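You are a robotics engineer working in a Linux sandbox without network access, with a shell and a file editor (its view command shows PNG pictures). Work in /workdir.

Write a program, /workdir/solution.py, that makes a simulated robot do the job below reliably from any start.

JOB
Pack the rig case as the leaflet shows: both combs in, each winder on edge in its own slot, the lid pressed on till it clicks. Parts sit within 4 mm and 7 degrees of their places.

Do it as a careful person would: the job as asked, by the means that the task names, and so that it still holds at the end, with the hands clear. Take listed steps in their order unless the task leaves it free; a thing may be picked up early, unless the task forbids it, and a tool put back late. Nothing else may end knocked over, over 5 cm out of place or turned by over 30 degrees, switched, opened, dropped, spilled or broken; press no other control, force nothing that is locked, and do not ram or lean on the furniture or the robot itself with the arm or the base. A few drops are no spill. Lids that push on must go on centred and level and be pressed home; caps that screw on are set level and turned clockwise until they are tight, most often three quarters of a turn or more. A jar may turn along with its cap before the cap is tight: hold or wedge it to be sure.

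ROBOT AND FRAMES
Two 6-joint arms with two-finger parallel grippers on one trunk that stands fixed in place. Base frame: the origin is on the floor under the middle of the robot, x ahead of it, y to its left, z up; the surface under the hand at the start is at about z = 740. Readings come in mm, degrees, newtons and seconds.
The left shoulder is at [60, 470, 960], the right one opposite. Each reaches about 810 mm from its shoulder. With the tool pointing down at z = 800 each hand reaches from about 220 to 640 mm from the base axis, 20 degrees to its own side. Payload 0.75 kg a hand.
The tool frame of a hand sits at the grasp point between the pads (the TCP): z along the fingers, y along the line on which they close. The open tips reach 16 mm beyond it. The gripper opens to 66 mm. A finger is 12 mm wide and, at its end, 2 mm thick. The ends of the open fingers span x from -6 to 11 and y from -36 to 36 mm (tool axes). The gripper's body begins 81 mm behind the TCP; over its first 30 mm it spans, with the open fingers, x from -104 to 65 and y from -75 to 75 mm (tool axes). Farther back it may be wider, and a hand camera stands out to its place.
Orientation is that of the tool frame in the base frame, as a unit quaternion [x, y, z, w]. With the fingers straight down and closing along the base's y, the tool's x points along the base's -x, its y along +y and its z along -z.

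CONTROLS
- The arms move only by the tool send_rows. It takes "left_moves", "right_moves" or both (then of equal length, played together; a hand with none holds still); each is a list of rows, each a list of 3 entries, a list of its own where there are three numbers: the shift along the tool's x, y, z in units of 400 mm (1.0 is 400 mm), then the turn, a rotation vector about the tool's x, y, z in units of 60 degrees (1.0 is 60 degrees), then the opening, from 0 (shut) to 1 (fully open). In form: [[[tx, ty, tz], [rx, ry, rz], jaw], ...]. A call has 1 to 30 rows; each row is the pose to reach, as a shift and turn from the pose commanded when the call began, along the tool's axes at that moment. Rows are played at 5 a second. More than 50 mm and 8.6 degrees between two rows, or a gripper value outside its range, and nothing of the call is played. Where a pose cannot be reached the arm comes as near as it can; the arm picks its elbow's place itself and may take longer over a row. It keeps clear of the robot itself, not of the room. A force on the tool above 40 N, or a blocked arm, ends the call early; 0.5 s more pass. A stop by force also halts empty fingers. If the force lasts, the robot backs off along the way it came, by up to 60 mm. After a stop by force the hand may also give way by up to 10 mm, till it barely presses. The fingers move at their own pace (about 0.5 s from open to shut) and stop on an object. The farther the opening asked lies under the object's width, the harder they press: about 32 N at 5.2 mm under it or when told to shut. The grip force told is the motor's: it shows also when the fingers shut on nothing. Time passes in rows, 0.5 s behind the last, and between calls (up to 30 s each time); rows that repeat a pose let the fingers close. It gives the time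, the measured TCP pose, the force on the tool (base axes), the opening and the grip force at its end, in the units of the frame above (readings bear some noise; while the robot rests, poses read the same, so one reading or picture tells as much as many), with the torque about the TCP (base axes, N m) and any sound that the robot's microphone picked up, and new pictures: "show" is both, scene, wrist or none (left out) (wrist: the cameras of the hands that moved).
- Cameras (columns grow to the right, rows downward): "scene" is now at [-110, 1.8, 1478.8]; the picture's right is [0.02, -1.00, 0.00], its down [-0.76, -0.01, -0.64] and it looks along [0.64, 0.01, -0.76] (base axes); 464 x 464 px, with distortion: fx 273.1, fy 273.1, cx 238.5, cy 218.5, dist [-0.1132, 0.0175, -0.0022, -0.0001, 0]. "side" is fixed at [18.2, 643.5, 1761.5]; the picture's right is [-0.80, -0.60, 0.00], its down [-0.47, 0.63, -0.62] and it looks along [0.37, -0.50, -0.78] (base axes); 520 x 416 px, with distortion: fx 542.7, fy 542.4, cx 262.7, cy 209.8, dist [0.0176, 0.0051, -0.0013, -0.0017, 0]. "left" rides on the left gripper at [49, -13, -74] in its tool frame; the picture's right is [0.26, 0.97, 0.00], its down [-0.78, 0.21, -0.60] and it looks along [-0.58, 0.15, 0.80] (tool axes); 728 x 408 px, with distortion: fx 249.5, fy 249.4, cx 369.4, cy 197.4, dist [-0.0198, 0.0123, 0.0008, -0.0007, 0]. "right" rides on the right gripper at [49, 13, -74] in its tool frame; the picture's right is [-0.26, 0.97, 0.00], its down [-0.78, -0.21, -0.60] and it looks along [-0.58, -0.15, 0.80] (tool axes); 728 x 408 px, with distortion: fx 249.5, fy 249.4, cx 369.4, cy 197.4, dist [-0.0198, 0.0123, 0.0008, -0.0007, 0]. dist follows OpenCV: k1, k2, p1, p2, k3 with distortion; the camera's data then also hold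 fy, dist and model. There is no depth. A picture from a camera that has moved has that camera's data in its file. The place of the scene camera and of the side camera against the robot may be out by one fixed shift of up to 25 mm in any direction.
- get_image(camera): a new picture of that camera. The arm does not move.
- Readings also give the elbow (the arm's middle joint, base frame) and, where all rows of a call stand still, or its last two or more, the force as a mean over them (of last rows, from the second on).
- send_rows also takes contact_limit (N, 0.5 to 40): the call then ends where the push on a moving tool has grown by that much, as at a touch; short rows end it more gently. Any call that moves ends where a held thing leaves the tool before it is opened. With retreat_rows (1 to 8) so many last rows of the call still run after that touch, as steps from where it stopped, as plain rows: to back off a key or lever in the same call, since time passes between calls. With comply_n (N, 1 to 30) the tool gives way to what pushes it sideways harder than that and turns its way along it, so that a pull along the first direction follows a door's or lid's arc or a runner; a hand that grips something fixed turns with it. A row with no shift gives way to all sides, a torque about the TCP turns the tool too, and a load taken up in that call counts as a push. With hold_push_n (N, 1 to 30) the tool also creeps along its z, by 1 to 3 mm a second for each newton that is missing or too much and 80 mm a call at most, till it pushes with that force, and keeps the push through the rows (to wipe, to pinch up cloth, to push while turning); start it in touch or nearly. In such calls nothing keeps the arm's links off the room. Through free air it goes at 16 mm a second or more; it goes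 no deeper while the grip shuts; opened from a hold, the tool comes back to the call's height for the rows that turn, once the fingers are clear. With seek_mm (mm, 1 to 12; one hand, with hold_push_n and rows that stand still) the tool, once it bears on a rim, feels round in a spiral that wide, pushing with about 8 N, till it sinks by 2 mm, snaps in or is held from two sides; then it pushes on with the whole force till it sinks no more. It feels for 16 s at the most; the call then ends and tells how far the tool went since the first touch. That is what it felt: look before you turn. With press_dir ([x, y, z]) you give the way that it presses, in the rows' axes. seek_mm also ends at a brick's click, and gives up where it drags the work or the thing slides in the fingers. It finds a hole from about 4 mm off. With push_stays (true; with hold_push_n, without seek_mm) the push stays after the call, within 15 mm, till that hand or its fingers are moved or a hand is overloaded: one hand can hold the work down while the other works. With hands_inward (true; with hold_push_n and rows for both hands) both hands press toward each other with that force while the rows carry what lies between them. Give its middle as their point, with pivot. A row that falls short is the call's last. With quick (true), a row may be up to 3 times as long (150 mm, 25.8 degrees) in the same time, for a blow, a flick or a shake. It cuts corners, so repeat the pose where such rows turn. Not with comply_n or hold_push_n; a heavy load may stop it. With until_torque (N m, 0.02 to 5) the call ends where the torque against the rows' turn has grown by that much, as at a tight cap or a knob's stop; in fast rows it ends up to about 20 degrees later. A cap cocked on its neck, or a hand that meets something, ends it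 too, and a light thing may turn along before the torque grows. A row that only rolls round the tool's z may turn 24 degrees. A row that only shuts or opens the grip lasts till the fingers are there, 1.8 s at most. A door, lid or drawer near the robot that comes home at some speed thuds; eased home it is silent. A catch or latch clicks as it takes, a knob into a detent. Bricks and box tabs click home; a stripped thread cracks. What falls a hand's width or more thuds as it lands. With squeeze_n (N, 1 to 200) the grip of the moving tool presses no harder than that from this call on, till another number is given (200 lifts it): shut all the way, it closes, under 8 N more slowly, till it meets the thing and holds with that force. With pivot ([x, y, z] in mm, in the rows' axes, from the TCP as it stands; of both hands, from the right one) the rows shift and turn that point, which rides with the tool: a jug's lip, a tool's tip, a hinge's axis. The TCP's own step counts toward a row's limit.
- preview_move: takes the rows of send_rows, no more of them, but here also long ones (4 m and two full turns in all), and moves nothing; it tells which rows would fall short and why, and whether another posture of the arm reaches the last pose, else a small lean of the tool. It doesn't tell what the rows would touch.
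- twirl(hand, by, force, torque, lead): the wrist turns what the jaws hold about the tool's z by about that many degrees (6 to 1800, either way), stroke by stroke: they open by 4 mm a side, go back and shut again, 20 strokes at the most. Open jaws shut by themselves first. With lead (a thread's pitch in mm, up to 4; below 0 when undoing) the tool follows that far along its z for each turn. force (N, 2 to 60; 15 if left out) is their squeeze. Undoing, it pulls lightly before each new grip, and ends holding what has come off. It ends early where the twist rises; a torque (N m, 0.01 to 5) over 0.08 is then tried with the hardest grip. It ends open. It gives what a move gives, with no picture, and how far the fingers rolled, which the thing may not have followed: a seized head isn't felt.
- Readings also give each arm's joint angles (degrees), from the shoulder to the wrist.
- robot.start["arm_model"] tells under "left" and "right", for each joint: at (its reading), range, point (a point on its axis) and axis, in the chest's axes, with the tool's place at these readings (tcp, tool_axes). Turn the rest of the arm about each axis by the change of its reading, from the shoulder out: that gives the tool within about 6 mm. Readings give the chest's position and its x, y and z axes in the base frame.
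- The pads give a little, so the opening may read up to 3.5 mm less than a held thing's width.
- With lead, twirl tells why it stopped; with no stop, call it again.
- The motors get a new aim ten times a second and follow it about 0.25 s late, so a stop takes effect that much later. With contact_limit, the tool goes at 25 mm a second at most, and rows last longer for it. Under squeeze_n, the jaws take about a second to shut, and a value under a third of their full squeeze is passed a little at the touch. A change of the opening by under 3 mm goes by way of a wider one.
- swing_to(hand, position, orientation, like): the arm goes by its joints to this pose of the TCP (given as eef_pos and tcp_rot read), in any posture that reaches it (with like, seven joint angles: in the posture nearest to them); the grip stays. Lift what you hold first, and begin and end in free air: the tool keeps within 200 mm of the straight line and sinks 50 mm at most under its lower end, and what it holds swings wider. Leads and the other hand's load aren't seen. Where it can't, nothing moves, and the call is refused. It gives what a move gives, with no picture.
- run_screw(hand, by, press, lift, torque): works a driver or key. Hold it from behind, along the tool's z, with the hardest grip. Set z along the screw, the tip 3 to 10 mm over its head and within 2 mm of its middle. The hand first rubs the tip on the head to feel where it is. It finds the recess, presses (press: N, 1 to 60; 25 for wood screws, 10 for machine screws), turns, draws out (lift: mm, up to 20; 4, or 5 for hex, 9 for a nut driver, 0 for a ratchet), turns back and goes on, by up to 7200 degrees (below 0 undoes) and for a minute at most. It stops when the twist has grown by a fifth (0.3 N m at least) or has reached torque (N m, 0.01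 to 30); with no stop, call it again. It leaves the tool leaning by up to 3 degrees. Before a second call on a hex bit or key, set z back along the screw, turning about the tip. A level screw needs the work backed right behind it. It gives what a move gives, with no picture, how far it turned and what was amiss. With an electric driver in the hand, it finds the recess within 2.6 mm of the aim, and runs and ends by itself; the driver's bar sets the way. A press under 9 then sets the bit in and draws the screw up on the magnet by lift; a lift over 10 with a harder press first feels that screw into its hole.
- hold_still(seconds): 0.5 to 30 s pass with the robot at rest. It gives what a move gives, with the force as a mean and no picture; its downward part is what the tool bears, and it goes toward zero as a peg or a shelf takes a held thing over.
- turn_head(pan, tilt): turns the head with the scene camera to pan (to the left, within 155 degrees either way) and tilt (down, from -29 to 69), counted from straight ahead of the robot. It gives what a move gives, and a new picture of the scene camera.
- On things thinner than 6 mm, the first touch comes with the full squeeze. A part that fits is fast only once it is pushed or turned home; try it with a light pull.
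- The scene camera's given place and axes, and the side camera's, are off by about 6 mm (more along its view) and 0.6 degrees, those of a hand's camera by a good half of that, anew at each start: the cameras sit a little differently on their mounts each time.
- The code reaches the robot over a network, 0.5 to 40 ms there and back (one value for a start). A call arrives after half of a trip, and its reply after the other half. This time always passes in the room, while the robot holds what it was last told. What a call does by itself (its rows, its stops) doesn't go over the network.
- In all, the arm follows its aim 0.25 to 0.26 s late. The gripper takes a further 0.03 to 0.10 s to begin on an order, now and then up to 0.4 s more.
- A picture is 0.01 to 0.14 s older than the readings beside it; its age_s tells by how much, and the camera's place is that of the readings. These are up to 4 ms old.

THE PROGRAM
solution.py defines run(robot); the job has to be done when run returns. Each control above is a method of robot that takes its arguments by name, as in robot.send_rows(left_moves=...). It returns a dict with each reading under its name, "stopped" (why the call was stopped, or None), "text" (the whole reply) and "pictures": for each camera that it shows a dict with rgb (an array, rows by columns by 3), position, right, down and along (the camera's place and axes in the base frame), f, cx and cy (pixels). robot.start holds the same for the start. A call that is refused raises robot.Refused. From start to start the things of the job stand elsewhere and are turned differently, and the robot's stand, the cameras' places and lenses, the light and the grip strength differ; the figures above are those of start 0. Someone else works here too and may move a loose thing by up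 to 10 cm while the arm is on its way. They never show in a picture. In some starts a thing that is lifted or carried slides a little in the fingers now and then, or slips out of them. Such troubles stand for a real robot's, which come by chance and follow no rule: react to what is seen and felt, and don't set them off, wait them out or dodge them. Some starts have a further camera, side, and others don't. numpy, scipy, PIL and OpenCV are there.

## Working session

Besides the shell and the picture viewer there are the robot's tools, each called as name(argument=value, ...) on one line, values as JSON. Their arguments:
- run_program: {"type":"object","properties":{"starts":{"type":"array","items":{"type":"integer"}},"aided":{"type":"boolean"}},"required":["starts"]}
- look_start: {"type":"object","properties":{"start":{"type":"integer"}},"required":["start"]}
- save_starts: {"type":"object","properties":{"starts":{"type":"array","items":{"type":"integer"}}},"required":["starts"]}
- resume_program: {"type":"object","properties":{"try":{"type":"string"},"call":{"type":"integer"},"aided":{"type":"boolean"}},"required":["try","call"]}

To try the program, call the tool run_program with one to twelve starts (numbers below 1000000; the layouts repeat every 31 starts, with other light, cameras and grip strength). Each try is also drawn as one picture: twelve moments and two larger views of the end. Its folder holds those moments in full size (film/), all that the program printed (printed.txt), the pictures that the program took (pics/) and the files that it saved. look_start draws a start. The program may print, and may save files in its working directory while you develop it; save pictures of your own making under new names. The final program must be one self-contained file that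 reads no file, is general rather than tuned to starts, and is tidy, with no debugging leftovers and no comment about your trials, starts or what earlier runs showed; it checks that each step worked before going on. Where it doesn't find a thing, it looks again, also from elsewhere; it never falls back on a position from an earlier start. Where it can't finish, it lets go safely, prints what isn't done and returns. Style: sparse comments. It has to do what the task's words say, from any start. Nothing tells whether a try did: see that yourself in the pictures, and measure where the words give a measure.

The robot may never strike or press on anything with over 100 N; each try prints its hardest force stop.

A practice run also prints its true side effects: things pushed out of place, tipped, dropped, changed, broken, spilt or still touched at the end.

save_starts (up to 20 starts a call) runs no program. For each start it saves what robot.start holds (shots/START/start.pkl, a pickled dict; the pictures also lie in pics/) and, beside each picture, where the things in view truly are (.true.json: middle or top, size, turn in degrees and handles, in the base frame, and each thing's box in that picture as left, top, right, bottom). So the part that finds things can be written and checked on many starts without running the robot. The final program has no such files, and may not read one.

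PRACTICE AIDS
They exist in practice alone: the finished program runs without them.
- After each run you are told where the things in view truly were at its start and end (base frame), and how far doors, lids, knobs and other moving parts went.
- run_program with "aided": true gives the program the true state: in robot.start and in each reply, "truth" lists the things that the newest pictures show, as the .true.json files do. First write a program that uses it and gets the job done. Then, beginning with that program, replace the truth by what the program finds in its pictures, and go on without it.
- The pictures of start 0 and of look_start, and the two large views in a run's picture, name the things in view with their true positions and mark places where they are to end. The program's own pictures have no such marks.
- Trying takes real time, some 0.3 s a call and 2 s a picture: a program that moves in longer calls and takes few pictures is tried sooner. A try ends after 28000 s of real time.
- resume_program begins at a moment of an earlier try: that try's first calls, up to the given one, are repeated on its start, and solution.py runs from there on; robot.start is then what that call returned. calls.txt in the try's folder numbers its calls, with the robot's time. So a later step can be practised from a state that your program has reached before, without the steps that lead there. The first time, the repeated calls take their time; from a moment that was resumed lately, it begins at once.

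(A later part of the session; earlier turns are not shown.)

run_program(starts=[33,34,6,0,1,4,5,7,8,9,10,11], aided=true)

```text
start 33: the program ran to its end; ended at 779 s after 518 calls; force stops 0; side effects: none; picture: runs/015_start33/film.png
truly, at the start (base frame, mm): slotted comb middle [311.0, -110.0, 755.0], turned -178.0 degrees; long red winder middle [474.0, 157.0, 767.0], turned -90.0 degrees; long yellow winder middle [520.0, 157.0, 767.0], turned -90.0 degrees; long blue winder middle [344.0, 156.0, 767.0], turned 121.0 degrees; long orange winder middle [652.0, 57.0, 755.0], turned -90.0 degrees; long green winder middle [428.0, 157.0, 767.0], turned -90.0 degrees; slotted comb middle [630.0, -126.0, 760.0], turned 6.0 degrees; short blue winder middle [670.0, 196.0, 751.0], turned -116.0 degrees; short green winder middle [600.0, 35.0, 767.0], turned -90.0 degrees; short orange winder middle [375.0, -170.0, 767.0], turned 103.0 degrees; short red winder middle [375.0, 57.0, 767.0], turned 17.0 degrees; short yellow winder middle [508.0, 35.0, 767.0], turned -90.0 degrees; case lid middle [480.0, -444.0, 777.0], turned -21.0 degrees; case kit board middle [482.0, -155.0, 750.0], turned -90.0 degrees; rig case middle [507.0, -155.0, 764.0], turned -90.0 degrees; red boot sock middle [527.0, 331.0, 743.0], its own corners (two of the hem, then the upper outer ends) [[708.0, 287.0, 746.0], [533.0, 415.0, 741.0], [333.0, 316.0, 742.0], [370.0, 250.0, 746.0]], the middle of its top edge [555.0, 319.0, 742.0], 100% lying open
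truly, at the end (base frame, mm): slotted comb middle [507.0, -109.0, 764.0], turned 90.0 degrees; long red winder middle [455.0, -108.0, 774.0], turned -90.0 degrees; long yellow winder middle [481.0, -109.0, 774.0], turned -92.0 degrees; long blue winder middle [507.0, -108.0, 774.0], turned 90.0 degrees; long orange winder middle [533.0, -107.0, 774.0], turned -90.0 degrees; long green winder middle [559.0, -109.0, 774.0], turned -90.0 degrees; slotted comb middle [507.0, -224.0, 764.0], turned -90.0 degrees; short blue winder middle [455.0, -223.0, 774.0], turned -90.0 degrees; short green winder middle [481.0, -223.0, 774.0], turned -90.0 degrees; short orange winder middle [508.0, -223.0, 774.0], turned -90.0 degrees; short red winder middle [533.0, -224.0, 774.0], turned -90.0 degrees; short yellow winder middle [559.0, -224.0, 774.0], turned -90.0 degrees; case lid middle [507.0, -155.0, 795.0], turned 90.0 degrees; red boot sock middle [527.0, 394.0, 745.0], its own corners (two of the hem, then the upper outer ends) [[708.0, 350.0, 748.0], [534.0, 478.0, 743.0], [334.0, 378.0, 743.0], [370.0, 315.0, 752.0]], the middle of its top edge [555.0, 383.0, 746.0], 100% lying open; red boot sock middle [527.0, 331.0, 743.0], its own corners (two of the hem, then the upper outer ends) [[708.0, 287.0, 746.0], [533.0, 415.0, 741.0], [333.0, 316.0, 742.0], [370.0, 250.0, 746.0]], the middle of its top edge [555.0, 319.0, 742.0], 100% lying open
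The case is packed and its lid has clicked.

start 34: the program ran to its end; ended at 767 s after 493 calls; force stops 0; side effects: none; picture: runs/015_start34/film.png
truly, at the start (base frame, mm): slotted comb middle [334.0, 163.0, 760.0], turned 15.0 degrees; long red winder middle [474.0, 357.0, 767.0], turned -90.0 degrees; long yellow winder middle [520.0, 357.0, 767.0], turned -90.0 degrees; long blue winder middle [342.0, 369.0, 767.0], turned 33.0 degrees; long orange winder middle [653.0, 355.0, 765.0], turned -159.0 degrees; long green winder middle [428.0, 357.0, 767.0], turned -90.0 degrees; slotted comb middle [364.0, -21.0, 760.0], turned 0.0 degrees; short blue winder middle [325.0, 279.0, 767.0], turned 160.0 degrees; short green winder middle [667.0, 105.0, 745.0], turned -97.0 degrees; short orange winder middle [462.0, 235.0, 767.0], turned -90.0 degrees; short red winder middle [391.0, 148.0, 767.0], turned -91.0 degrees; short yellow winder middle [300.0, 8.0, 745.0], turned -100.0 degrees; case lid middle [439.0, -249.0, 777.0], turned -36.0 degrees; case kit board middle [482.0, 45.0, 750.0], turned -90.0 degrees; rig case middle [507.0, 45.0, 764.0], turned -90.0 degrees; red boot sock middle [527.0, 531.0, 743.0], its own corners (two of the hem, then the upper outer ends) [[708.0, 487.0, 746.0], [533.0, 615.0, 741.0], [333.0, 516.0, 742.0], [370.0, 450.0, 746.0]], the middle of its top edge [555.0, 519.0, 742.0], 100% lying open
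truly, at the end (base frame, mm): slotted comb middle [508.0, 91.0, 764.0], turned -90.0 degrees; long red winder middle [456.0, 90.0, 774.0], turned -90.0 degrees; long yellow winder middle [482.0, 91.0, 774.0], turned -90.0 degrees; long blue winder middle [508.0, 90.0, 774.0], turned 90.0 degrees; long orange winder middle [534.0, 89.0, 774.0], turned 90.0 degrees; long green winder middle [560.0, 90.0, 774.0], turned -90.0 degrees; slotted comb middle [508.0, -24.0, 764.0], turned -90.0 degrees; short blue winder middle [456.0, -24.0, 774.0], turned -90.0 degrees; short green winder middle [482.0, -22.0, 774.0], turned -89.0 degrees; short orange winder middle [508.0, -24.0, 774.0], turned -90.0 degrees; short red winder middle [534.0, -24.0, 774.0], turned -91.0 degrees; short yellow winder middle [560.0, -24.0, 774.0], turned -89.0 degrees; case lid middle [508.0, 45.0, 795.0], turned 90.0 degrees; red boot sock middle [527.0, 531.0, 743.0], its own corners (two of the hem, then the upper outer ends) [[708.0, 487.0, 746.0], [533.0, 615.0, 741.0], [333.0, 516.0, 742.0], [370.0, 450.0, 746.0]], the middle of its top edge [555.0, 519.0, 742.0], 100% lying open; red boot sock middle [527.0, 594.0, 745.0], its own corners (two of the hem, then the upper outer ends) [[708.0, 550.0, 748.0], [534.0, 678.0, 743.0], [334.0, 578.0, 743.0], [370.0, 515.0, 752.0]], the middle of its top edge [555.0, 583.0, 746.0], 100% lying open
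The case is packed and its lid has clicked.

start 6: the program ran to its end; ended at 1989 s after 1107 calls; force stops 0; side effects: none; picture: runs/015_start6/film.png
truly, at the start (base frame, mm): slotted comb middle [364.0, 39.0, 760.0], turned -149.0 degrees; long red winder middle [474.0, 207.0, 767.0], turned -90.0 degrees; long yellow winder middle [520.0, 207.0, 767.0], turned -90.0 degrees; long blue winder middle [382.0, 207.0, 767.0], turned -90.0 degrees; long orange winder middle [566.0, 207.0, 767.0], turned -90.0 degrees; long green winder middle [428.0, 207.0, 767.0], turned -90.0 degrees; slotted comb middle [352.0, -181.0, 760.0], turned 28.0 degrees; short blue winder middle [662.0, 148.0, 745.0], turned 97.0 degrees; short green winder middle [577.0, 72.0, 767.0], turned -96.0 degrees; short orange winder middle [462.0, 85.0, 767.0], turned -90.0 degrees; short red winder middle [344.0, 215.0, 767.0], turned -86.0 degrees; short yellow winder middle [679.0, 226.0, 751.0], turned -135.0 degrees; case lid middle [452.0, -395.0, 777.0], turned 0.0 degrees; case kit board middle [482.0, -105.0, 750.0], turned -90.0 degrees; rig case middle [507.0, -105.0, 764.0], turned -90.0 degrees; red boot sock middle [527.0, 381.0, 743.0], its own corners (two of the hem, then the upper outer ends) [[708.0, 337.0, 746.0], [533.0, 465.0, 741.0], [333.0, 366.0, 742.0], [370.0, 300.0, 746.0]], the middle of its top edge [555.0, 369.0, 742.0], 100% lying open
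truly, at the end (base frame, mm): slotted comb middle [507.0, -59.0, 764.0], turned 90.0 degrees; long red winder middle [455.0, -56.0, 774.0], turned 90.0 degrees; long yellow winder middle [481.0, -57.0, 774.0], turned -91.0 degrees; long blue winder middle [507.0, -57.0, 774.0], turned -92.0 degrees; long orange winder middle [533.0, -59.0, 774.0], turned -92.0 degrees; long green winder middle [559.0, -58.0, 774.0], turned -90.0 degrees; slotted comb middle [377.0, -59.0, 760.0], turned 1.0 degrees; short blue winder middle [379.0, -218.0, 767.0], turned 92.0 degrees; short green winder middle [458.0, -176.0, 761.0], turned -90.0 degrees; short orange winder middle [489.0, -173.0, 761.0], turned -90.0 degrees; short red winder middle [519.0, -173.0, 761.0], turned -90.0 degrees; short yellow winder middle [549.0, -172.0, 761.0], turned -90.0 degrees; case lid middle [453.0, -395.0, 777.0], turned 0.0 degrees; red boot sock middle [527.0, 444.0, 745.0], its own corners (two of the hem, then the upper outer ends) [[708.0, 400.0, 748.0], [534.0, 528.0, 743.0], [334.0, 428.0, 743.0], [370.0, 365.0, 752.0]], the middle of its top edge [555.0, 433.0, 746.0], 100% lying open; red boot sock middle [527.0, 381.0, 743.0], its own corners (two of the hem, then the upper outer ends) [[708.0, 337.0, 746.0], [533.0, 465.0, 741.0], [333.0, 366.0, 742.0], [370.0, 300.0, 746.0]], the middle of its top edge [555.0, 369.0, 742.0], 100% lying open
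short blue winder: does not go in
comb: does not go in
comb: does not go in
comb: does not go in
comb: does not sit right
comb: does not sit right
comb: does not sit right
comb: does not sit right
Stopped: gave up on the comb. Not in place: comb, short red winder, short orange winder, short yellow winder, short green winder, short blue winder, lid. The lid is not pressed home.

start 0: the program ran to its end; ended at 848 s after 573 calls; force stops 0; side effects: none; picture: runs/015_start0/film.png
truly, at the start (base frame, mm): slotted comb middle [388.0, 126.0, 760.0], turned -19.0 degrees; long red winder middle [524.0, 307.0, 767.0], turned -90.0 degrees; long yellow winder middle [570.0, 307.0, 767.0], turned -90.0 degrees; long blue winder middle [409.0, 284.0, 767.0], turned -81.0 degrees; long orange winder middle [347.0, 313.0, 745.0], turned 99.0 degrees; long green winder middle [478.0, 307.0, 767.0], turned -90.0 degrees; slotted comb middle [414.0, -71.0, 760.0], turned 0.0 degrees; short blue winder middle [678.0, 351.0, 767.0], turned 39.0 degrees; short green winder middle [662.0, 265.0, 767.0], turned -107.0 degrees; short orange winder middle [512.0, 185.0, 767.0], turned -90.0 degrees; short red winder middle [357.0, 2.0, 755.0], turned 92.0 degrees; short yellow winder middle [558.0, 185.0, 767.0], turned -90.0 degrees; case lid middle [539.0, -291.0, 777.0], turned -169.0 degrees; case kit board middle [532.0, -5.0, 750.0], turned -90.0 degrees; rig case middle [557.0, -5.0, 764.0], turned -90.0 degrees
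truly, at the end (base frame, mm): slotted comb middle [557.0, 41.0, 764.0], turned 90.0 degrees; long red winder middle [506.0, 41.0, 774.0], turned -89.0 degrees; long yellow winder middle [532.0, 42.0, 774.0], turned -89.0 degrees; long blue winder middle [557.0, 40.0, 774.0], turned -90.0 degrees; long orange winder middle [583.0, 43.0, 774.0], turned -91.0 degrees; long green winder middle [609.0, 40.0, 774.0], turned -89.0 degrees; slotted comb middle [557.0, -73.0, 764.0], turned -90.0 degrees; short blue winder middle [505.0, -73.0, 774.0], turned -90.0 degrees; short green winder middle [531.0, -73.0, 774.0], turned -90.0 degrees; short orange winder middle [557.0, -74.0, 774.0], turned -90.0 degrees; short red winder middle [583.0, -74.0, 774.0], turned 90.0 degrees; short yellow winder middle [609.0, -73.0, 774.0], turned -90.0 degrees; case lid middle [558.0, -4.0, 796.0], turned -90.0 degrees; red boot sock middle [577.0, 481.0, 743.0], its own corners (two of the hem, then the upper outer ends) [[758.0, 438.0, 746.0], [583.0, 565.0, 741.0], [382.0, 466.0, 742.0], [420.0, 400.0, 746.0]], the middle of its top edge [605.0, 470.0, 742.0], 100% lying open; red boot sock middle [577.0, 544.0, 745.0], its own corners (two of the hem, then the upper outer ends) [[757.0, 501.0, 748.0], [583.0, 628.0, 743.0], [384.0, 528.0, 743.0], [420.0, 465.0, 752.0]], the middle of its top edge [605.0, 534.0, 746.0], 100% lying open
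The case is packed and its lid has clicked.

start 1: the program ran to its end; ended at 679 s after 469 calls; force stops 0; side effects: none; picture: runs/015_start1/film.png
truly, at the start (base frame, mm): slotted comb middle [328.0, 117.0, 760.0], turned -168.0 degrees; long red winder middle [474.0, 257.0, 767.0], turned -90.0 degrees; long yellow winder middle [520.0, 257.0, 767.0], turned -90.0 degrees; long blue winder middle [382.0, 257.0, 767.0], turned -90.0 degrees; long orange winder middle [566.0, 257.0, 767.0], turned -90.0 degrees; long green winder middle [428.0, 257.0, 767.0], turned -90.0 degrees; slotted comb middle [327.0, -114.0, 760.0], turned -178.0 degrees; short blue winder middle [627.0, 249.0, 767.0], turned -83.0 degrees; short green winder middle [617.0, 104.0, 767.0], turned 12.0 degrees; short orange winder middle [384.0, 123.0, 767.0], turned -84.0 degrees; short red winder middle [416.0, 135.0, 767.0], turned -90.0 degrees; short yellow winder middle [508.0, 135.0, 767.0], turned -90.0 degrees; case lid middle [564.0, -345.0, 777.0], turned -79.0 degrees; rig case middle [507.0, -55.0, 764.0], turned -90.0 degrees; case kit board middle [482.0, -55.0, 750.0], turned -90.0 degrees; red boot sock middle [527.0, 494.0, 745.0], its own corners (two of the hem, then the upper outer ends) [[708.0, 450.0, 748.0], [534.0, 578.0, 743.0], [334.0, 478.0, 743.0], [370.0, 415.0, 752.0]], the middle of its top edge [555.0, 483.0, 746.0], 100% lying open
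truly, at the end (base frame, mm): slotted comb middle [508.0, -9.0, 764.0], turned 90.0 degrees; long red winder middle [456.0, -10.0, 774.0], turned -89.0 degrees; long yellow winder middle [482.0, -7.0, 774.0], turned -90.0 degrees; long blue winder middle [508.0, -10.0, 774.0], turned -90.0 degrees; long orange winder middle [534.0, -10.0, 774.0], turned -90.0 degrees; long green winder middle [560.0, -8.0, 774.0], turned -91.0 degrees; slotted comb middle [507.0, -124.0, 764.0], turned 90.0 degrees; short blue winder middle [455.0, -126.0, 774.0], turned -90.0 degrees; short green winder middle [481.0, -124.0, 774.0], turned -92.0 degrees; short orange winder middle [507.0, -123.0, 774.0], turned -90.0 degrees; short red winder middle [533.0, -124.0, 774.0], turned -90.0 degrees; short yellow winder middle [559.0, -123.0, 774.0], turned -89.0 degrees; case lid middle [507.0, -55.0, 795.0], turned 90.0 degrees; red boot sock middle [527.0, 494.0, 745.0], its own corners (two of the hem, then the upper outer ends) [[708.0, 450.0, 748.0], [534.0, 578.0, 743.0], [334.0, 478.0, 743.0], [370.0, 415.0, 752.0]], the middle of its top edge [555.0, 483.0, 746.0], 100% lying open; red boot sock middle [527.0, 431.0, 743.0], its own corners (two of the hem, then the upper outer ends) [[708.0, 387.0, 746.0], [533.0, 515.0, 741.0], [333.0, 416.0, 742.0], [370.0, 350.0, 746.0]], the middle of its top edge [555.0, 419.0, 742.0], 100% lying open
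The case is packed and its lid has clicked.

start 4: the program ran to its end; ended at 836 s after 547 calls; force stops 0; side effects: none; picture: runs/015_start4/film.png
truly, at the start (base frame, mm): slotted comb middle [414.0, 101.0, 760.0], turned 0.0 degrees; long red winder middle [524.0, 307.0, 767.0], turned -90.0 degrees; long yellow winder middle [570.0, 307.0, 767.0], turned -90.0 degrees; long blue winder middle [432.0, 307.0, 767.0], turned -90.0 degrees; long orange winder middle [719.0, 286.0, 763.0], turned -162.0 degrees; long green winder middle [384.0, 305.0, 767.0], turned -113.0 degrees; slotted comb middle [414.0, -71.0, 760.0], turned 0.0 degrees; short blue winder middle [687.0, 108.0, 767.0], turned -85.0 degrees; short green winder middle [344.0, 87.0, 745.0], turned 110.0 degrees; short orange winder middle [512.0, 185.0, 767.0], turned -90.0 degrees; short red winder middle [344.0, -140.0, 745.0], turned -70.0 degrees; short yellow winder middle [558.0, 185.0, 767.0], turned -90.0 degrees; case lid middle [502.0, -327.0, 777.0], turned -161.0 degrees; case kit board middle [532.0, -5.0, 750.0], turned -90.0 degrees; rig case middle [557.0, -5.0, 764.0], turned -90.0 degrees
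truly, at the end (base frame, mm): slotted comb middle [557.0, 40.0, 764.0], turned 90.0 degrees; long red winder middle [505.0, 41.0, 774.0], turned -90.0 degrees; long yellow winder middle [531.0, 43.0, 774.0], turned -92.0 degrees; long blue winder middle [557.0, 42.0, 774.0], turned -90.0 degrees; long orange winder middle [583.0, 41.0, 774.0], turned 90.0 degrees; long green winder middle [609.0, 40.0, 774.0], turned 90.0 degrees; slotted comb middle [558.0, -74.0, 764.0], turned -90.0 degrees; short blue winder middle [506.0, -76.0, 774.0], turned -90.0 degrees; short green winder middle [532.0, -74.0, 774.0], turned 88.0 degrees; short orange winder middle [558.0, -73.0, 774.0], turned -89.0 degrees; short red winder middle [584.0, -75.0, 774.0], turned -90.0 degrees; short yellow winder middle [610.0, -73.0, 774.0], turned 90.0 degrees; case lid middle [558.0, -5.0, 796.0], turned -90.0 degrees; red boot sock middle [577.0, 481.0, 743.0], its own corners (two of the hem, then the upper outer ends) [[758.0, 437.0, 746.0], [583.0, 565.0, 741.0], [383.0, 466.0, 742.0], [420.0, 400.0, 746.0]], the middle of its top edge [605.0, 469.0, 742.0], 100% lying open; red boot sock middle [577.0, 544.0, 745.0], its own corners (two of the hem, then the upper outer ends) [[758.0, 500.0, 748.0], [584.0, 628.0, 743.0], [384.0, 528.0, 743.0], [420.0, 465.0, 752.0]], the middle of its top edge [605.0, 533.0, 746.0], 100% lying open
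The case is packed and its lid has clicked.

start 5: the program ran to its end; ended at 712 s after 490 calls; force stops 0; side effects: none; picture: runs/015_start5/film.png
truly, at the start (base frame, mm): slotted comb middle [364.0, 101.0, 760.0], turned 0.0 degrees; long red winder middle [474.0, 307.0, 767.0], turned -90.0 degrees; long yellow winder middle [520.0, 307.0, 767.0], turned -90.0 degrees; long blue winder middle [327.0, 256.0, 767.0], turned -94.0 degrees; long orange winder middle [566.0, 307.0, 767.0], turned -90.0 degrees; long green winder middle [428.0, 307.0, 767.0], turned -90.0 degrees; slotted comb middle [325.0, -143.0, 760.0], turned -9.0 degrees; short blue winder middle [618.0, 21.0, 767.0], turned -105.0 degrees; short green winder middle [600.0, 185.0, 767.0], turned -90.0 degrees; short orange winder middle [656.0, 279.0, 764.0], turned -25.0 degrees; short red winder middle [416.0, 185.0, 767.0], turned -90.0 degrees; short yellow winder middle [508.0, 185.0, 767.0], turned -90.0 degrees; case lid middle [478.0, -347.0, 777.0], turned 83.0 degrees; case kit board middle [482.0, -5.0, 750.0], turned -90.0 degrees; rig case middle [507.0, -5.0, 764.0], turned -90.0 degrees
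truly, at the end (base frame, mm): slotted comb middle [507.0, 41.0, 764.0], turned -90.0 degrees; long red winder middle [455.0, 39.0, 774.0], turned -89.0 degrees; long yellow winder middle [481.0, 39.0, 774.0], turned -90.0 degrees; long blue winder middle [507.0, 39.0, 774.0], turned -89.0 degrees; long orange winder middle [533.0, 39.0, 774.0], turned 90.0 degrees; long green winder middle [559.0, 40.0, 774.0], turned -90.0 degrees; slotted comb middle [507.0, -74.0, 764.0], turned 90.0 degrees; short blue winder middle [455.0, -74.0, 774.0], turned -91.0 degrees; short green winder middle [481.0, -74.0, 774.0], turned -90.0 degrees; short orange winder middle [507.0, -73.0, 774.0], turned -91.0 degrees; short red winder middle [533.0, -73.0, 774.0], turned -91.0 degrees; short yellow winder middle [559.0, -75.0, 774.0], turned -89.0 degrees; case lid middle [508.0, -4.0, 796.0], turned -90.0 degrees; red boot sock middle [527.0, 481.0, 743.0], its own corners (two of the hem, then the upper outer ends) [[708.0, 437.0, 746.0], [533.0, 565.0, 741.0], [333.0, 466.0, 742.0], [370.0, 400.0, 746.0]], the middle of its top edge [555.0, 469.0, 742.0], 100% lying open; red boot sock middle [527.0, 544.0, 745.0], its own corners (two of the hem, then the upper outer ends) [[708.0, 500.0, 748.0], [534.0, 628.0, 743.0], [334.0, 528.0, 743.0], [370.0, 465.0, 752.0]], the middle of its top edge [555.0, 533.0, 746.0], 100% lying open
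The case is packed and its lid has clicked.

start 7: the program ran to its end; ended at 647 s after 443 calls; force stops 0; side effects: none; picture: runs/015_start7/film.png
truly, at the start (base frame, mm): slotted comb middle [442.0, -105.0, 760.0], turned -91.0 degrees; long red winder middle [474.0, 357.0, 767.0], turned -90.0 degrees; long yellow winder middle [520.0, 357.0, 767.0], turned -90.0 degrees; long blue winder middle [382.0, 357.0, 767.0], turned -90.0 degrees; long orange winder middle [641.0, 344.0, 767.0], turned 22.0 degrees; long green winder middle [428.0, 357.0, 767.0], turned -90.0 degrees; slotted comb middle [346.0, -2.0, 760.0], turned 34.0 degrees; short blue winder middle [621.0, 127.0, 767.0], turned 61.0 degrees; short green winder middle [636.0, 233.0, 767.0], turned 57.0 degrees; short orange winder middle [462.0, 235.0, 767.0], turned -90.0 degrees; short red winder middle [335.0, 313.0, 767.0], turned 60.0 degrees; short yellow winder middle [508.0, 235.0, 767.0], turned -90.0 degrees; case lid middle [492.0, -249.0, 777.0], turned -177.0 degrees; case kit board middle [482.0, 45.0, 750.0], turned -90.0 degrees; rig case middle [507.0, 45.0, 764.0], turned -90.0 degrees
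truly, at the end (base frame, mm): slotted comb middle [507.0, -24.0, 764.0], turned -90.0 degrees; long red winder middle [456.0, 90.0, 774.0], turned -90.0 degrees; long yellow winder middle [482.0, 89.0, 774.0], turned -90.0 degrees; long blue winder middle [508.0, 93.0, 774.0], turned -90.0 degrees; long orange winder middle [534.0, 89.0, 774.0], turned -90.0 degrees; long green winder middle [560.0, 90.0, 774.0], turned -90.0 degrees; slotted comb middle [508.0, 90.0, 764.0], turned -90.0 degrees; short blue winder middle [455.0, -25.0, 774.0], turned 90.0 degrees; short green winder middle [481.0, -25.0, 774.0], turned -90.0 degrees; short orange winder middle [508.0, -24.0, 774.0], turned -90.0 degrees; short red winder middle [533.0, -23.0, 774.0], turned 90.0 degrees; short yellow winder middle [559.0, -23.0, 774.0], turned -90.0 degrees; case lid middle [508.0, 45.0, 796.0], turned -90.0 degrees; red boot sock middle [527.0, 531.0, 743.0], its own corners (two of the hem, then the upper outer ends) [[708.0, 488.0, 746.0], [533.0, 615.0, 741.0], [332.0, 516.0, 742.0], [370.0, 450.0, 746.0]], the middle of its top edge [555.0, 520.0, 742.0], 100% lying open; red boot sock middle [527.0, 594.0, 745.0], its own corners (two of the hem, then the upper outer ends) [[707.0, 551.0, 748.0], [533.0, 678.0, 743.0], [334.0, 578.0, 743.0], [370.0, 515.0, 752.0]], the middle of its top edge [555.0, 584.0, 746.0], 100% lying open
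The case is packed and its lid has clicked.

start 8: the program ran to its end; ended at 646 s after 428 calls; force stops 0; side effects: none; picture: runs/015_start8/film.png
truly, at the start (base frame, mm): slotted comb middle [364.0, 151.0, 760.0], turned 0.0 degrees; long red winder middle [474.0, 357.0, 767.0], turned -90.0 degrees; long yellow winder middle [540.0, 377.0, 767.0], turned -86.0 degrees; long blue winder middle [382.0, 357.0, 767.0], turned -90.0 degrees; long orange winder middle [566.0, 357.0, 767.0], turned -90.0 degrees; long green winder middle [652.0, 250.0, 755.0], turned 93.0 degrees; slotted comb middle [364.0, -21.0, 760.0], turned 0.0 degrees; short blue winder middle [602.0, 345.0, 767.0], turned 103.0 degrees; short green winder middle [600.0, 235.0, 767.0], turned -90.0 degrees; short orange winder middle [307.0, 274.0, 755.0], turned -100.0 degrees; short red winder middle [416.0, 235.0, 767.0], turned -90.0 degrees; short yellow winder middle [410.0, 110.0, 767.0], turned 90.0 degrees; case lid middle [454.0, -281.0, 777.0], turned 27.0 degrees; red boot sock middle [527.0, 531.0, 743.0], its own corners (two of the hem, then the upper outer ends) [[708.0, 487.0, 746.0], [533.0, 615.0, 741.0], [333.0, 516.0, 742.0], [370.0, 450.0, 746.0]], the middle of its top edge [555.0, 519.0, 742.0], 100% lying open; red boot sock middle [527.0, 594.0, 745.0], its own corners (two of the hem, then the upper outer ends) [[708.0, 550.0, 748.0], [534.0, 678.0, 743.0], [334.0, 578.0, 743.0], [370.0, 515.0, 752.0]], the middle of its top edge [555.0, 583.0, 746.0], 100% lying open; rig case middle [507.0, 45.0, 764.0], turned -90.0 degrees
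truly, at the end (base frame, mm): slotted comb middle [507.0, 90.0, 764.0], turned 90.0 degrees; long red winder middle [455.0, 90.0, 774.0], turned 90.0 degrees; long yellow winder middle [481.0, 90.0, 774.0], turned -90.0 degrees; long blue winder middle [508.0, 89.0, 774.0], turned 90.0 degrees; long orange winder middle [533.0, 90.0, 774.0], turned -90.0 degrees; long green winder middle [560.0, 88.0, 774.0], turned 90.0 degrees; slotted comb middle [507.0, -24.0, 764.0], turned -90.0 degrees; short blue winder middle [455.0, -23.0, 774.0], turned 90.0 degrees; short green winder middle [482.0, -26.0, 774.0], turned -90.0 degrees; short orange winder middle [508.0, -25.0, 774.0], turned -90.0 degrees; short red winder middle [533.0, -25.0, 774.0], turned -90.0 degrees; short yellow winder middle [559.0, -24.0, 774.0], turned 90.0 degrees; case lid middle [507.0, 44.0, 796.0], turned -90.0 degrees; red boot sock middle [527.0, 531.0, 743.0], its own corners (two of the hem, then the upper outer ends) [[708.0, 487.0, 746.0], [533.0, 615.0, 741.0], [333.0, 516.0, 742.0], [370.0, 450.0, 746.0]], the middle of its top edge [555.0, 519.0, 742.0], 100% lying open; red boot sock middle [527.0, 594.0, 745.0], its own corners (two of the hem, then the upper outer ends) [[708.0, 550.0, 748.0], [534.0, 678.0, 743.0], [334.0, 578.0, 743.0], [370.0, 515.0, 752.0]], the middle of its top edge [555.0, 583.0, 746.0], 100% lying open
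The case is packed and its lid has clicked.

start 9: the program ran to its end; ended at 749 s after 515 calls; force stops 0; side effects: none; picture: runs/015_start9/film.png
truly, at the start (base frame, mm): slotted comb middle [629.0, -66.0, 760.0], turned -9.0 degrees; long red winder middle [474.0, 257.0, 767.0], turned -90.0 degrees; long yellow winder middle [404.0, 0.0, 767.0], turned -85.0 degrees; long blue winder middle [382.0, 257.0, 767.0], turned -90.0 degrees; long orange winder middle [564.0, 311.0, 767.0], turned -7.0 degrees; long green winder middle [428.0, 257.0, 767.0], turned -90.0 degrees; slotted comb middle [300.0, -165.0, 748.0], turned -179.0 degrees; short blue winder middle [298.0, 95.0, 745.0], turned -95.0 degrees; short green winder middle [618.0, 235.0, 767.0], turned 140.0 degrees; short orange winder middle [462.0, 135.0, 767.0], turned -90.0 degrees; short red winder middle [295.0, 252.0, 745.0], turned 72.0 degrees; short yellow winder middle [508.0, 135.0, 767.0], turned -90.0 degrees; case lid middle [495.0, -361.0, 777.0], turned 163.0 degrees; case kit board middle [482.0, -55.0, 750.0], turned -90.0 degrees; rig case middle [507.0, -55.0, 764.0], turned -90.0 degrees; red boot sock middle [527.0, 431.0, 743.0], its own corners (two of the hem, then the upper outer ends) [[708.0, 387.0, 746.0], [533.0, 515.0, 741.0], [333.0, 416.0, 742.0], [370.0, 350.0, 746.0]], the middle of its top edge [555.0, 419.0, 742.0], 100% lying open
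truly, at the end (base frame, mm): slotted comb middle [507.0, -9.0, 764.0], turned -90.0 degrees; long red winder middle [455.0, -9.0, 774.0], turned -89.0 degrees; long yellow winder middle [481.0, -9.0, 774.0], turned -90.0 degrees; long blue winder middle [507.0, -9.0, 774.0], turned -89.0 degrees; long orange winder middle [534.0, -8.0, 774.0], turned -90.0 degrees; long green winder middle [559.0, -9.0, 774.0], turned -90.0 degrees; slotted comb middle [507.0, -123.0, 764.0], turned -90.0 degrees; short blue winder middle [455.0, -123.0, 774.0], turned -91.0 degrees; short green winder middle [481.0, -123.0, 774.0], turned 90.0 degrees; short orange winder middle [507.0, -123.0, 774.0], turned -90.0 degrees; short red winder middle [533.0, -123.0, 774.0], turned -90.0 degrees; short yellow winder middle [559.0, -123.0, 774.0], turned -90.0 degrees; case lid middle [508.0, -54.0, 795.0], turned 90.0 degrees; red boot sock middle [527.0, 494.0, 745.0], its own corners (two of the hem, then the upper outer ends) [[708.0, 450.0, 748.0], [534.0, 578.0, 743.0], [334.0, 478.0, 743.0], [370.0, 415.0, 752.0]], the middle of its top edge [555.0, 483.0, 746.0], 100% lying open; red boot sock middle [527.0, 431.0, 743.0], its own corners (two of the hem, then the upper outer ends) [[708.0, 387.0, 746.0], [533.0, 515.0, 741.0], [333.0, 416.0, 742.0], [370.0, 350.0, 746.0]], the middle of its top edge [555.0, 419.0, 742.0], 100% lying open
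The case is packed and its lid has clicked.

start 10: the program ran to its end; ended at 741 s after 528 calls; force stops 0; side effects: none; picture: runs/015_start10/film.png
truly, at the start (base frame, mm): slotted comb middle [428.0, 57.0, 760.0], turned -167.0 degrees; long red winder middle [524.0, 307.0, 767.0], turned -90.0 degrees; long yellow winder middle [570.0, 307.0, 767.0], turned -90.0 degrees; long blue winder middle [386.0, 323.0, 767.0], turned 86.0 degrees; long orange winder middle [701.0, 172.0, 755.0], turned -89.0 degrees; long green winder middle [478.0, 307.0, 767.0], turned -90.0 degrees; slotted comb middle [349.0, 34.0, 748.0], turned -176.0 degrees; short blue winder middle [724.0, 294.0, 755.0], turned 99.0 degrees; short green winder middle [650.0, 185.0, 767.0], turned -90.0 degrees; short orange winder middle [512.0, 185.0, 767.0], turned -90.0 degrees; short red winder middle [387.0, 218.0, 767.0], turned -15.0 degrees; short yellow winder middle [558.0, 185.0, 767.0], turned -90.0 degrees; case lid middle [567.0, -338.0, 777.0], turned 24.0 degrees; case kit board middle [532.0, -5.0, 750.0], turned -90.0 degrees; rig case middle [557.0, -5.0, 764.0], turned -90.0 degrees; red boot sock middle [577.0, 481.0, 743.0], its own corners (two of the hem, then the upper outer ends) [[758.0, 437.0, 746.0], [583.0, 565.0, 741.0], [383.0, 466.0, 742.0], [420.0, 400.0, 746.0]], the middle of its top edge [605.0, 469.0, 742.0], 100% lying open
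truly, at the end (base frame, mm): slotted comb middle [557.0, 41.0, 764.0], turned -90.0 degrees; long red winder middle [505.0, 43.0, 774.0], turned -89.0 degrees; long yellow winder middle [531.0, 41.0, 774.0], turned -88.0 degrees; long blue winder middle [558.0, 41.0, 774.0], turned 90.0 degrees; long orange winder middle [583.0, 40.0, 774.0], turned -90.0 degrees; long green winder middle [610.0, 40.0, 774.0], turned 90.0 degrees; slotted comb middle [558.0, -74.0, 764.0], turned 90.0 degrees; short blue winder middle [506.0, -75.0, 774.0], turned 90.0 degrees; short green winder middle [532.0, -73.0, 774.0], turned -90.0 degrees; short orange winder middle [558.0, -74.0, 774.0], turned -90.0 degrees; short red winder middle [584.0, -73.0, 774.0], turned 90.0 degrees; short yellow winder middle [610.0, -75.0, 774.0], turned -90.0 degrees; case lid middle [558.0, -5.0, 795.0], turned 90.0 degrees; red boot sock middle [577.0, 481.0, 743.0], its own corners (two of the hem, then the upper outer ends) [[758.0, 437.0, 746.0], [583.0, 565.0, 741.0], [383.0, 466.0, 742.0], [420.0, 400.0, 746.0]], the middle of its top edge [605.0, 469.0, 742.0], 100% lying open; red boot sock middle [577.0, 544.0, 745.0], its own corners (two of the hem, then the upper outer ends) [[758.0, 500.0, 748.0], [584.0, 628.0, 743.0], [384.0, 528.0, 743.0], [420.0, 465.0, 752.0]], the middle of its top edge [605.0, 533.0, 746.0], 100% lying open
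The case is packed and its lid has clicked.

start 11: the program ran to its end; ended at 838 s after 523 calls; force stops 0; side effects: none; picture: runs/015_start11/film.png
truly, at the start (base frame, mm): slotted comb middle [314.0, 51.0, 760.0], turned 0.0 degrees; long red winder middle [495.0, 103.0, 767.0], turned 0.0 degrees; long yellow winder middle [470.0, 257.0, 767.0], turned -90.0 degrees; long blue winder middle [332.0, 257.0, 767.0], turned -90.0 degrees; long orange winder middle [516.0, 257.0, 767.0], turned -90.0 degrees; long green winder middle [378.0, 257.0, 767.0], turned -90.0 degrees; slotted comb middle [314.0, -121.0, 760.0], turned 0.0 degrees; short blue winder middle [623.0, 275.0, 745.0], turned -105.0 degrees; short green winder middle [276.0, 295.0, 767.0], turned 116.0 degrees; short orange winder middle [412.0, 135.0, 767.0], turned -90.0 degrees; short red winder middle [243.0, 96.0, 745.0], turned -74.0 degrees; short yellow winder middle [347.0, 46.0, 767.0], turned -90.0 degrees; case lid middle [490.0, -357.0, 777.0], turned 164.0 degrees; rig case middle [457.0, -55.0, 764.0], turned -90.0 degrees; case kit board middle [432.0, -55.0, 750.0], turned -90.0 degrees
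truly, at the end (base frame, mm): slotted comb middle [457.0, -9.0, 764.0], turned 90.0 degrees; long red winder middle [405.0, -9.0, 774.0], turned -90.0 degrees; long yellow winder middle [431.0, -10.0, 774.0], turned -90.0 degrees; long blue winder middle [457.0, -10.0, 774.0], turned -90.0 degrees; long orange winder middle [483.0, -10.0, 774.0], turned -90.0 degrees; long green winder middle [509.0, -9.0, 774.0], turned 90.0 degrees; slotted comb middle [457.0, -123.0, 764.0], turned 90.0 degrees; short blue winder middle [405.0, -123.0, 774.0], turned -90.0 degrees; short green winder middle [431.0, -124.0, 774.0], turned -90.0 degrees; short orange winder middle [457.0, -123.0, 774.0], turned -90.0 degrees; short red winder middle [483.0, -122.0, 774.0], turned -90.0 degrees; short yellow winder middle [509.0, -124.0, 774.0], turned -90.0 degrees; case lid middle [458.0, -55.0, 796.0], turned -90.0 degrees; red boot sock middle [477.0, 494.0, 745.0], its own corners (two of the hem, then the upper outer ends) [[658.0, 450.0, 748.0], [484.0, 578.0, 743.0], [284.0, 478.0, 743.0], [320.0, 415.0, 752.0]], the middle of its top edge [505.0, 483.0, 746.0], 100% lying open; red boot sock middle [477.0, 431.0, 743.0], its own corners (two of the hem, then the upper outer ends) [[658.0, 387.0, 746.0], [483.0, 515.0, 741.0], [283.0, 416.0, 742.0], [320.0, 350.0, 746.0]], the middle of its top edge [505.0, 419.0, 742.0], 100% lying open
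comb: not where it was
short green winder: the arm fell short
The case is packed and its lid has clicked.
```

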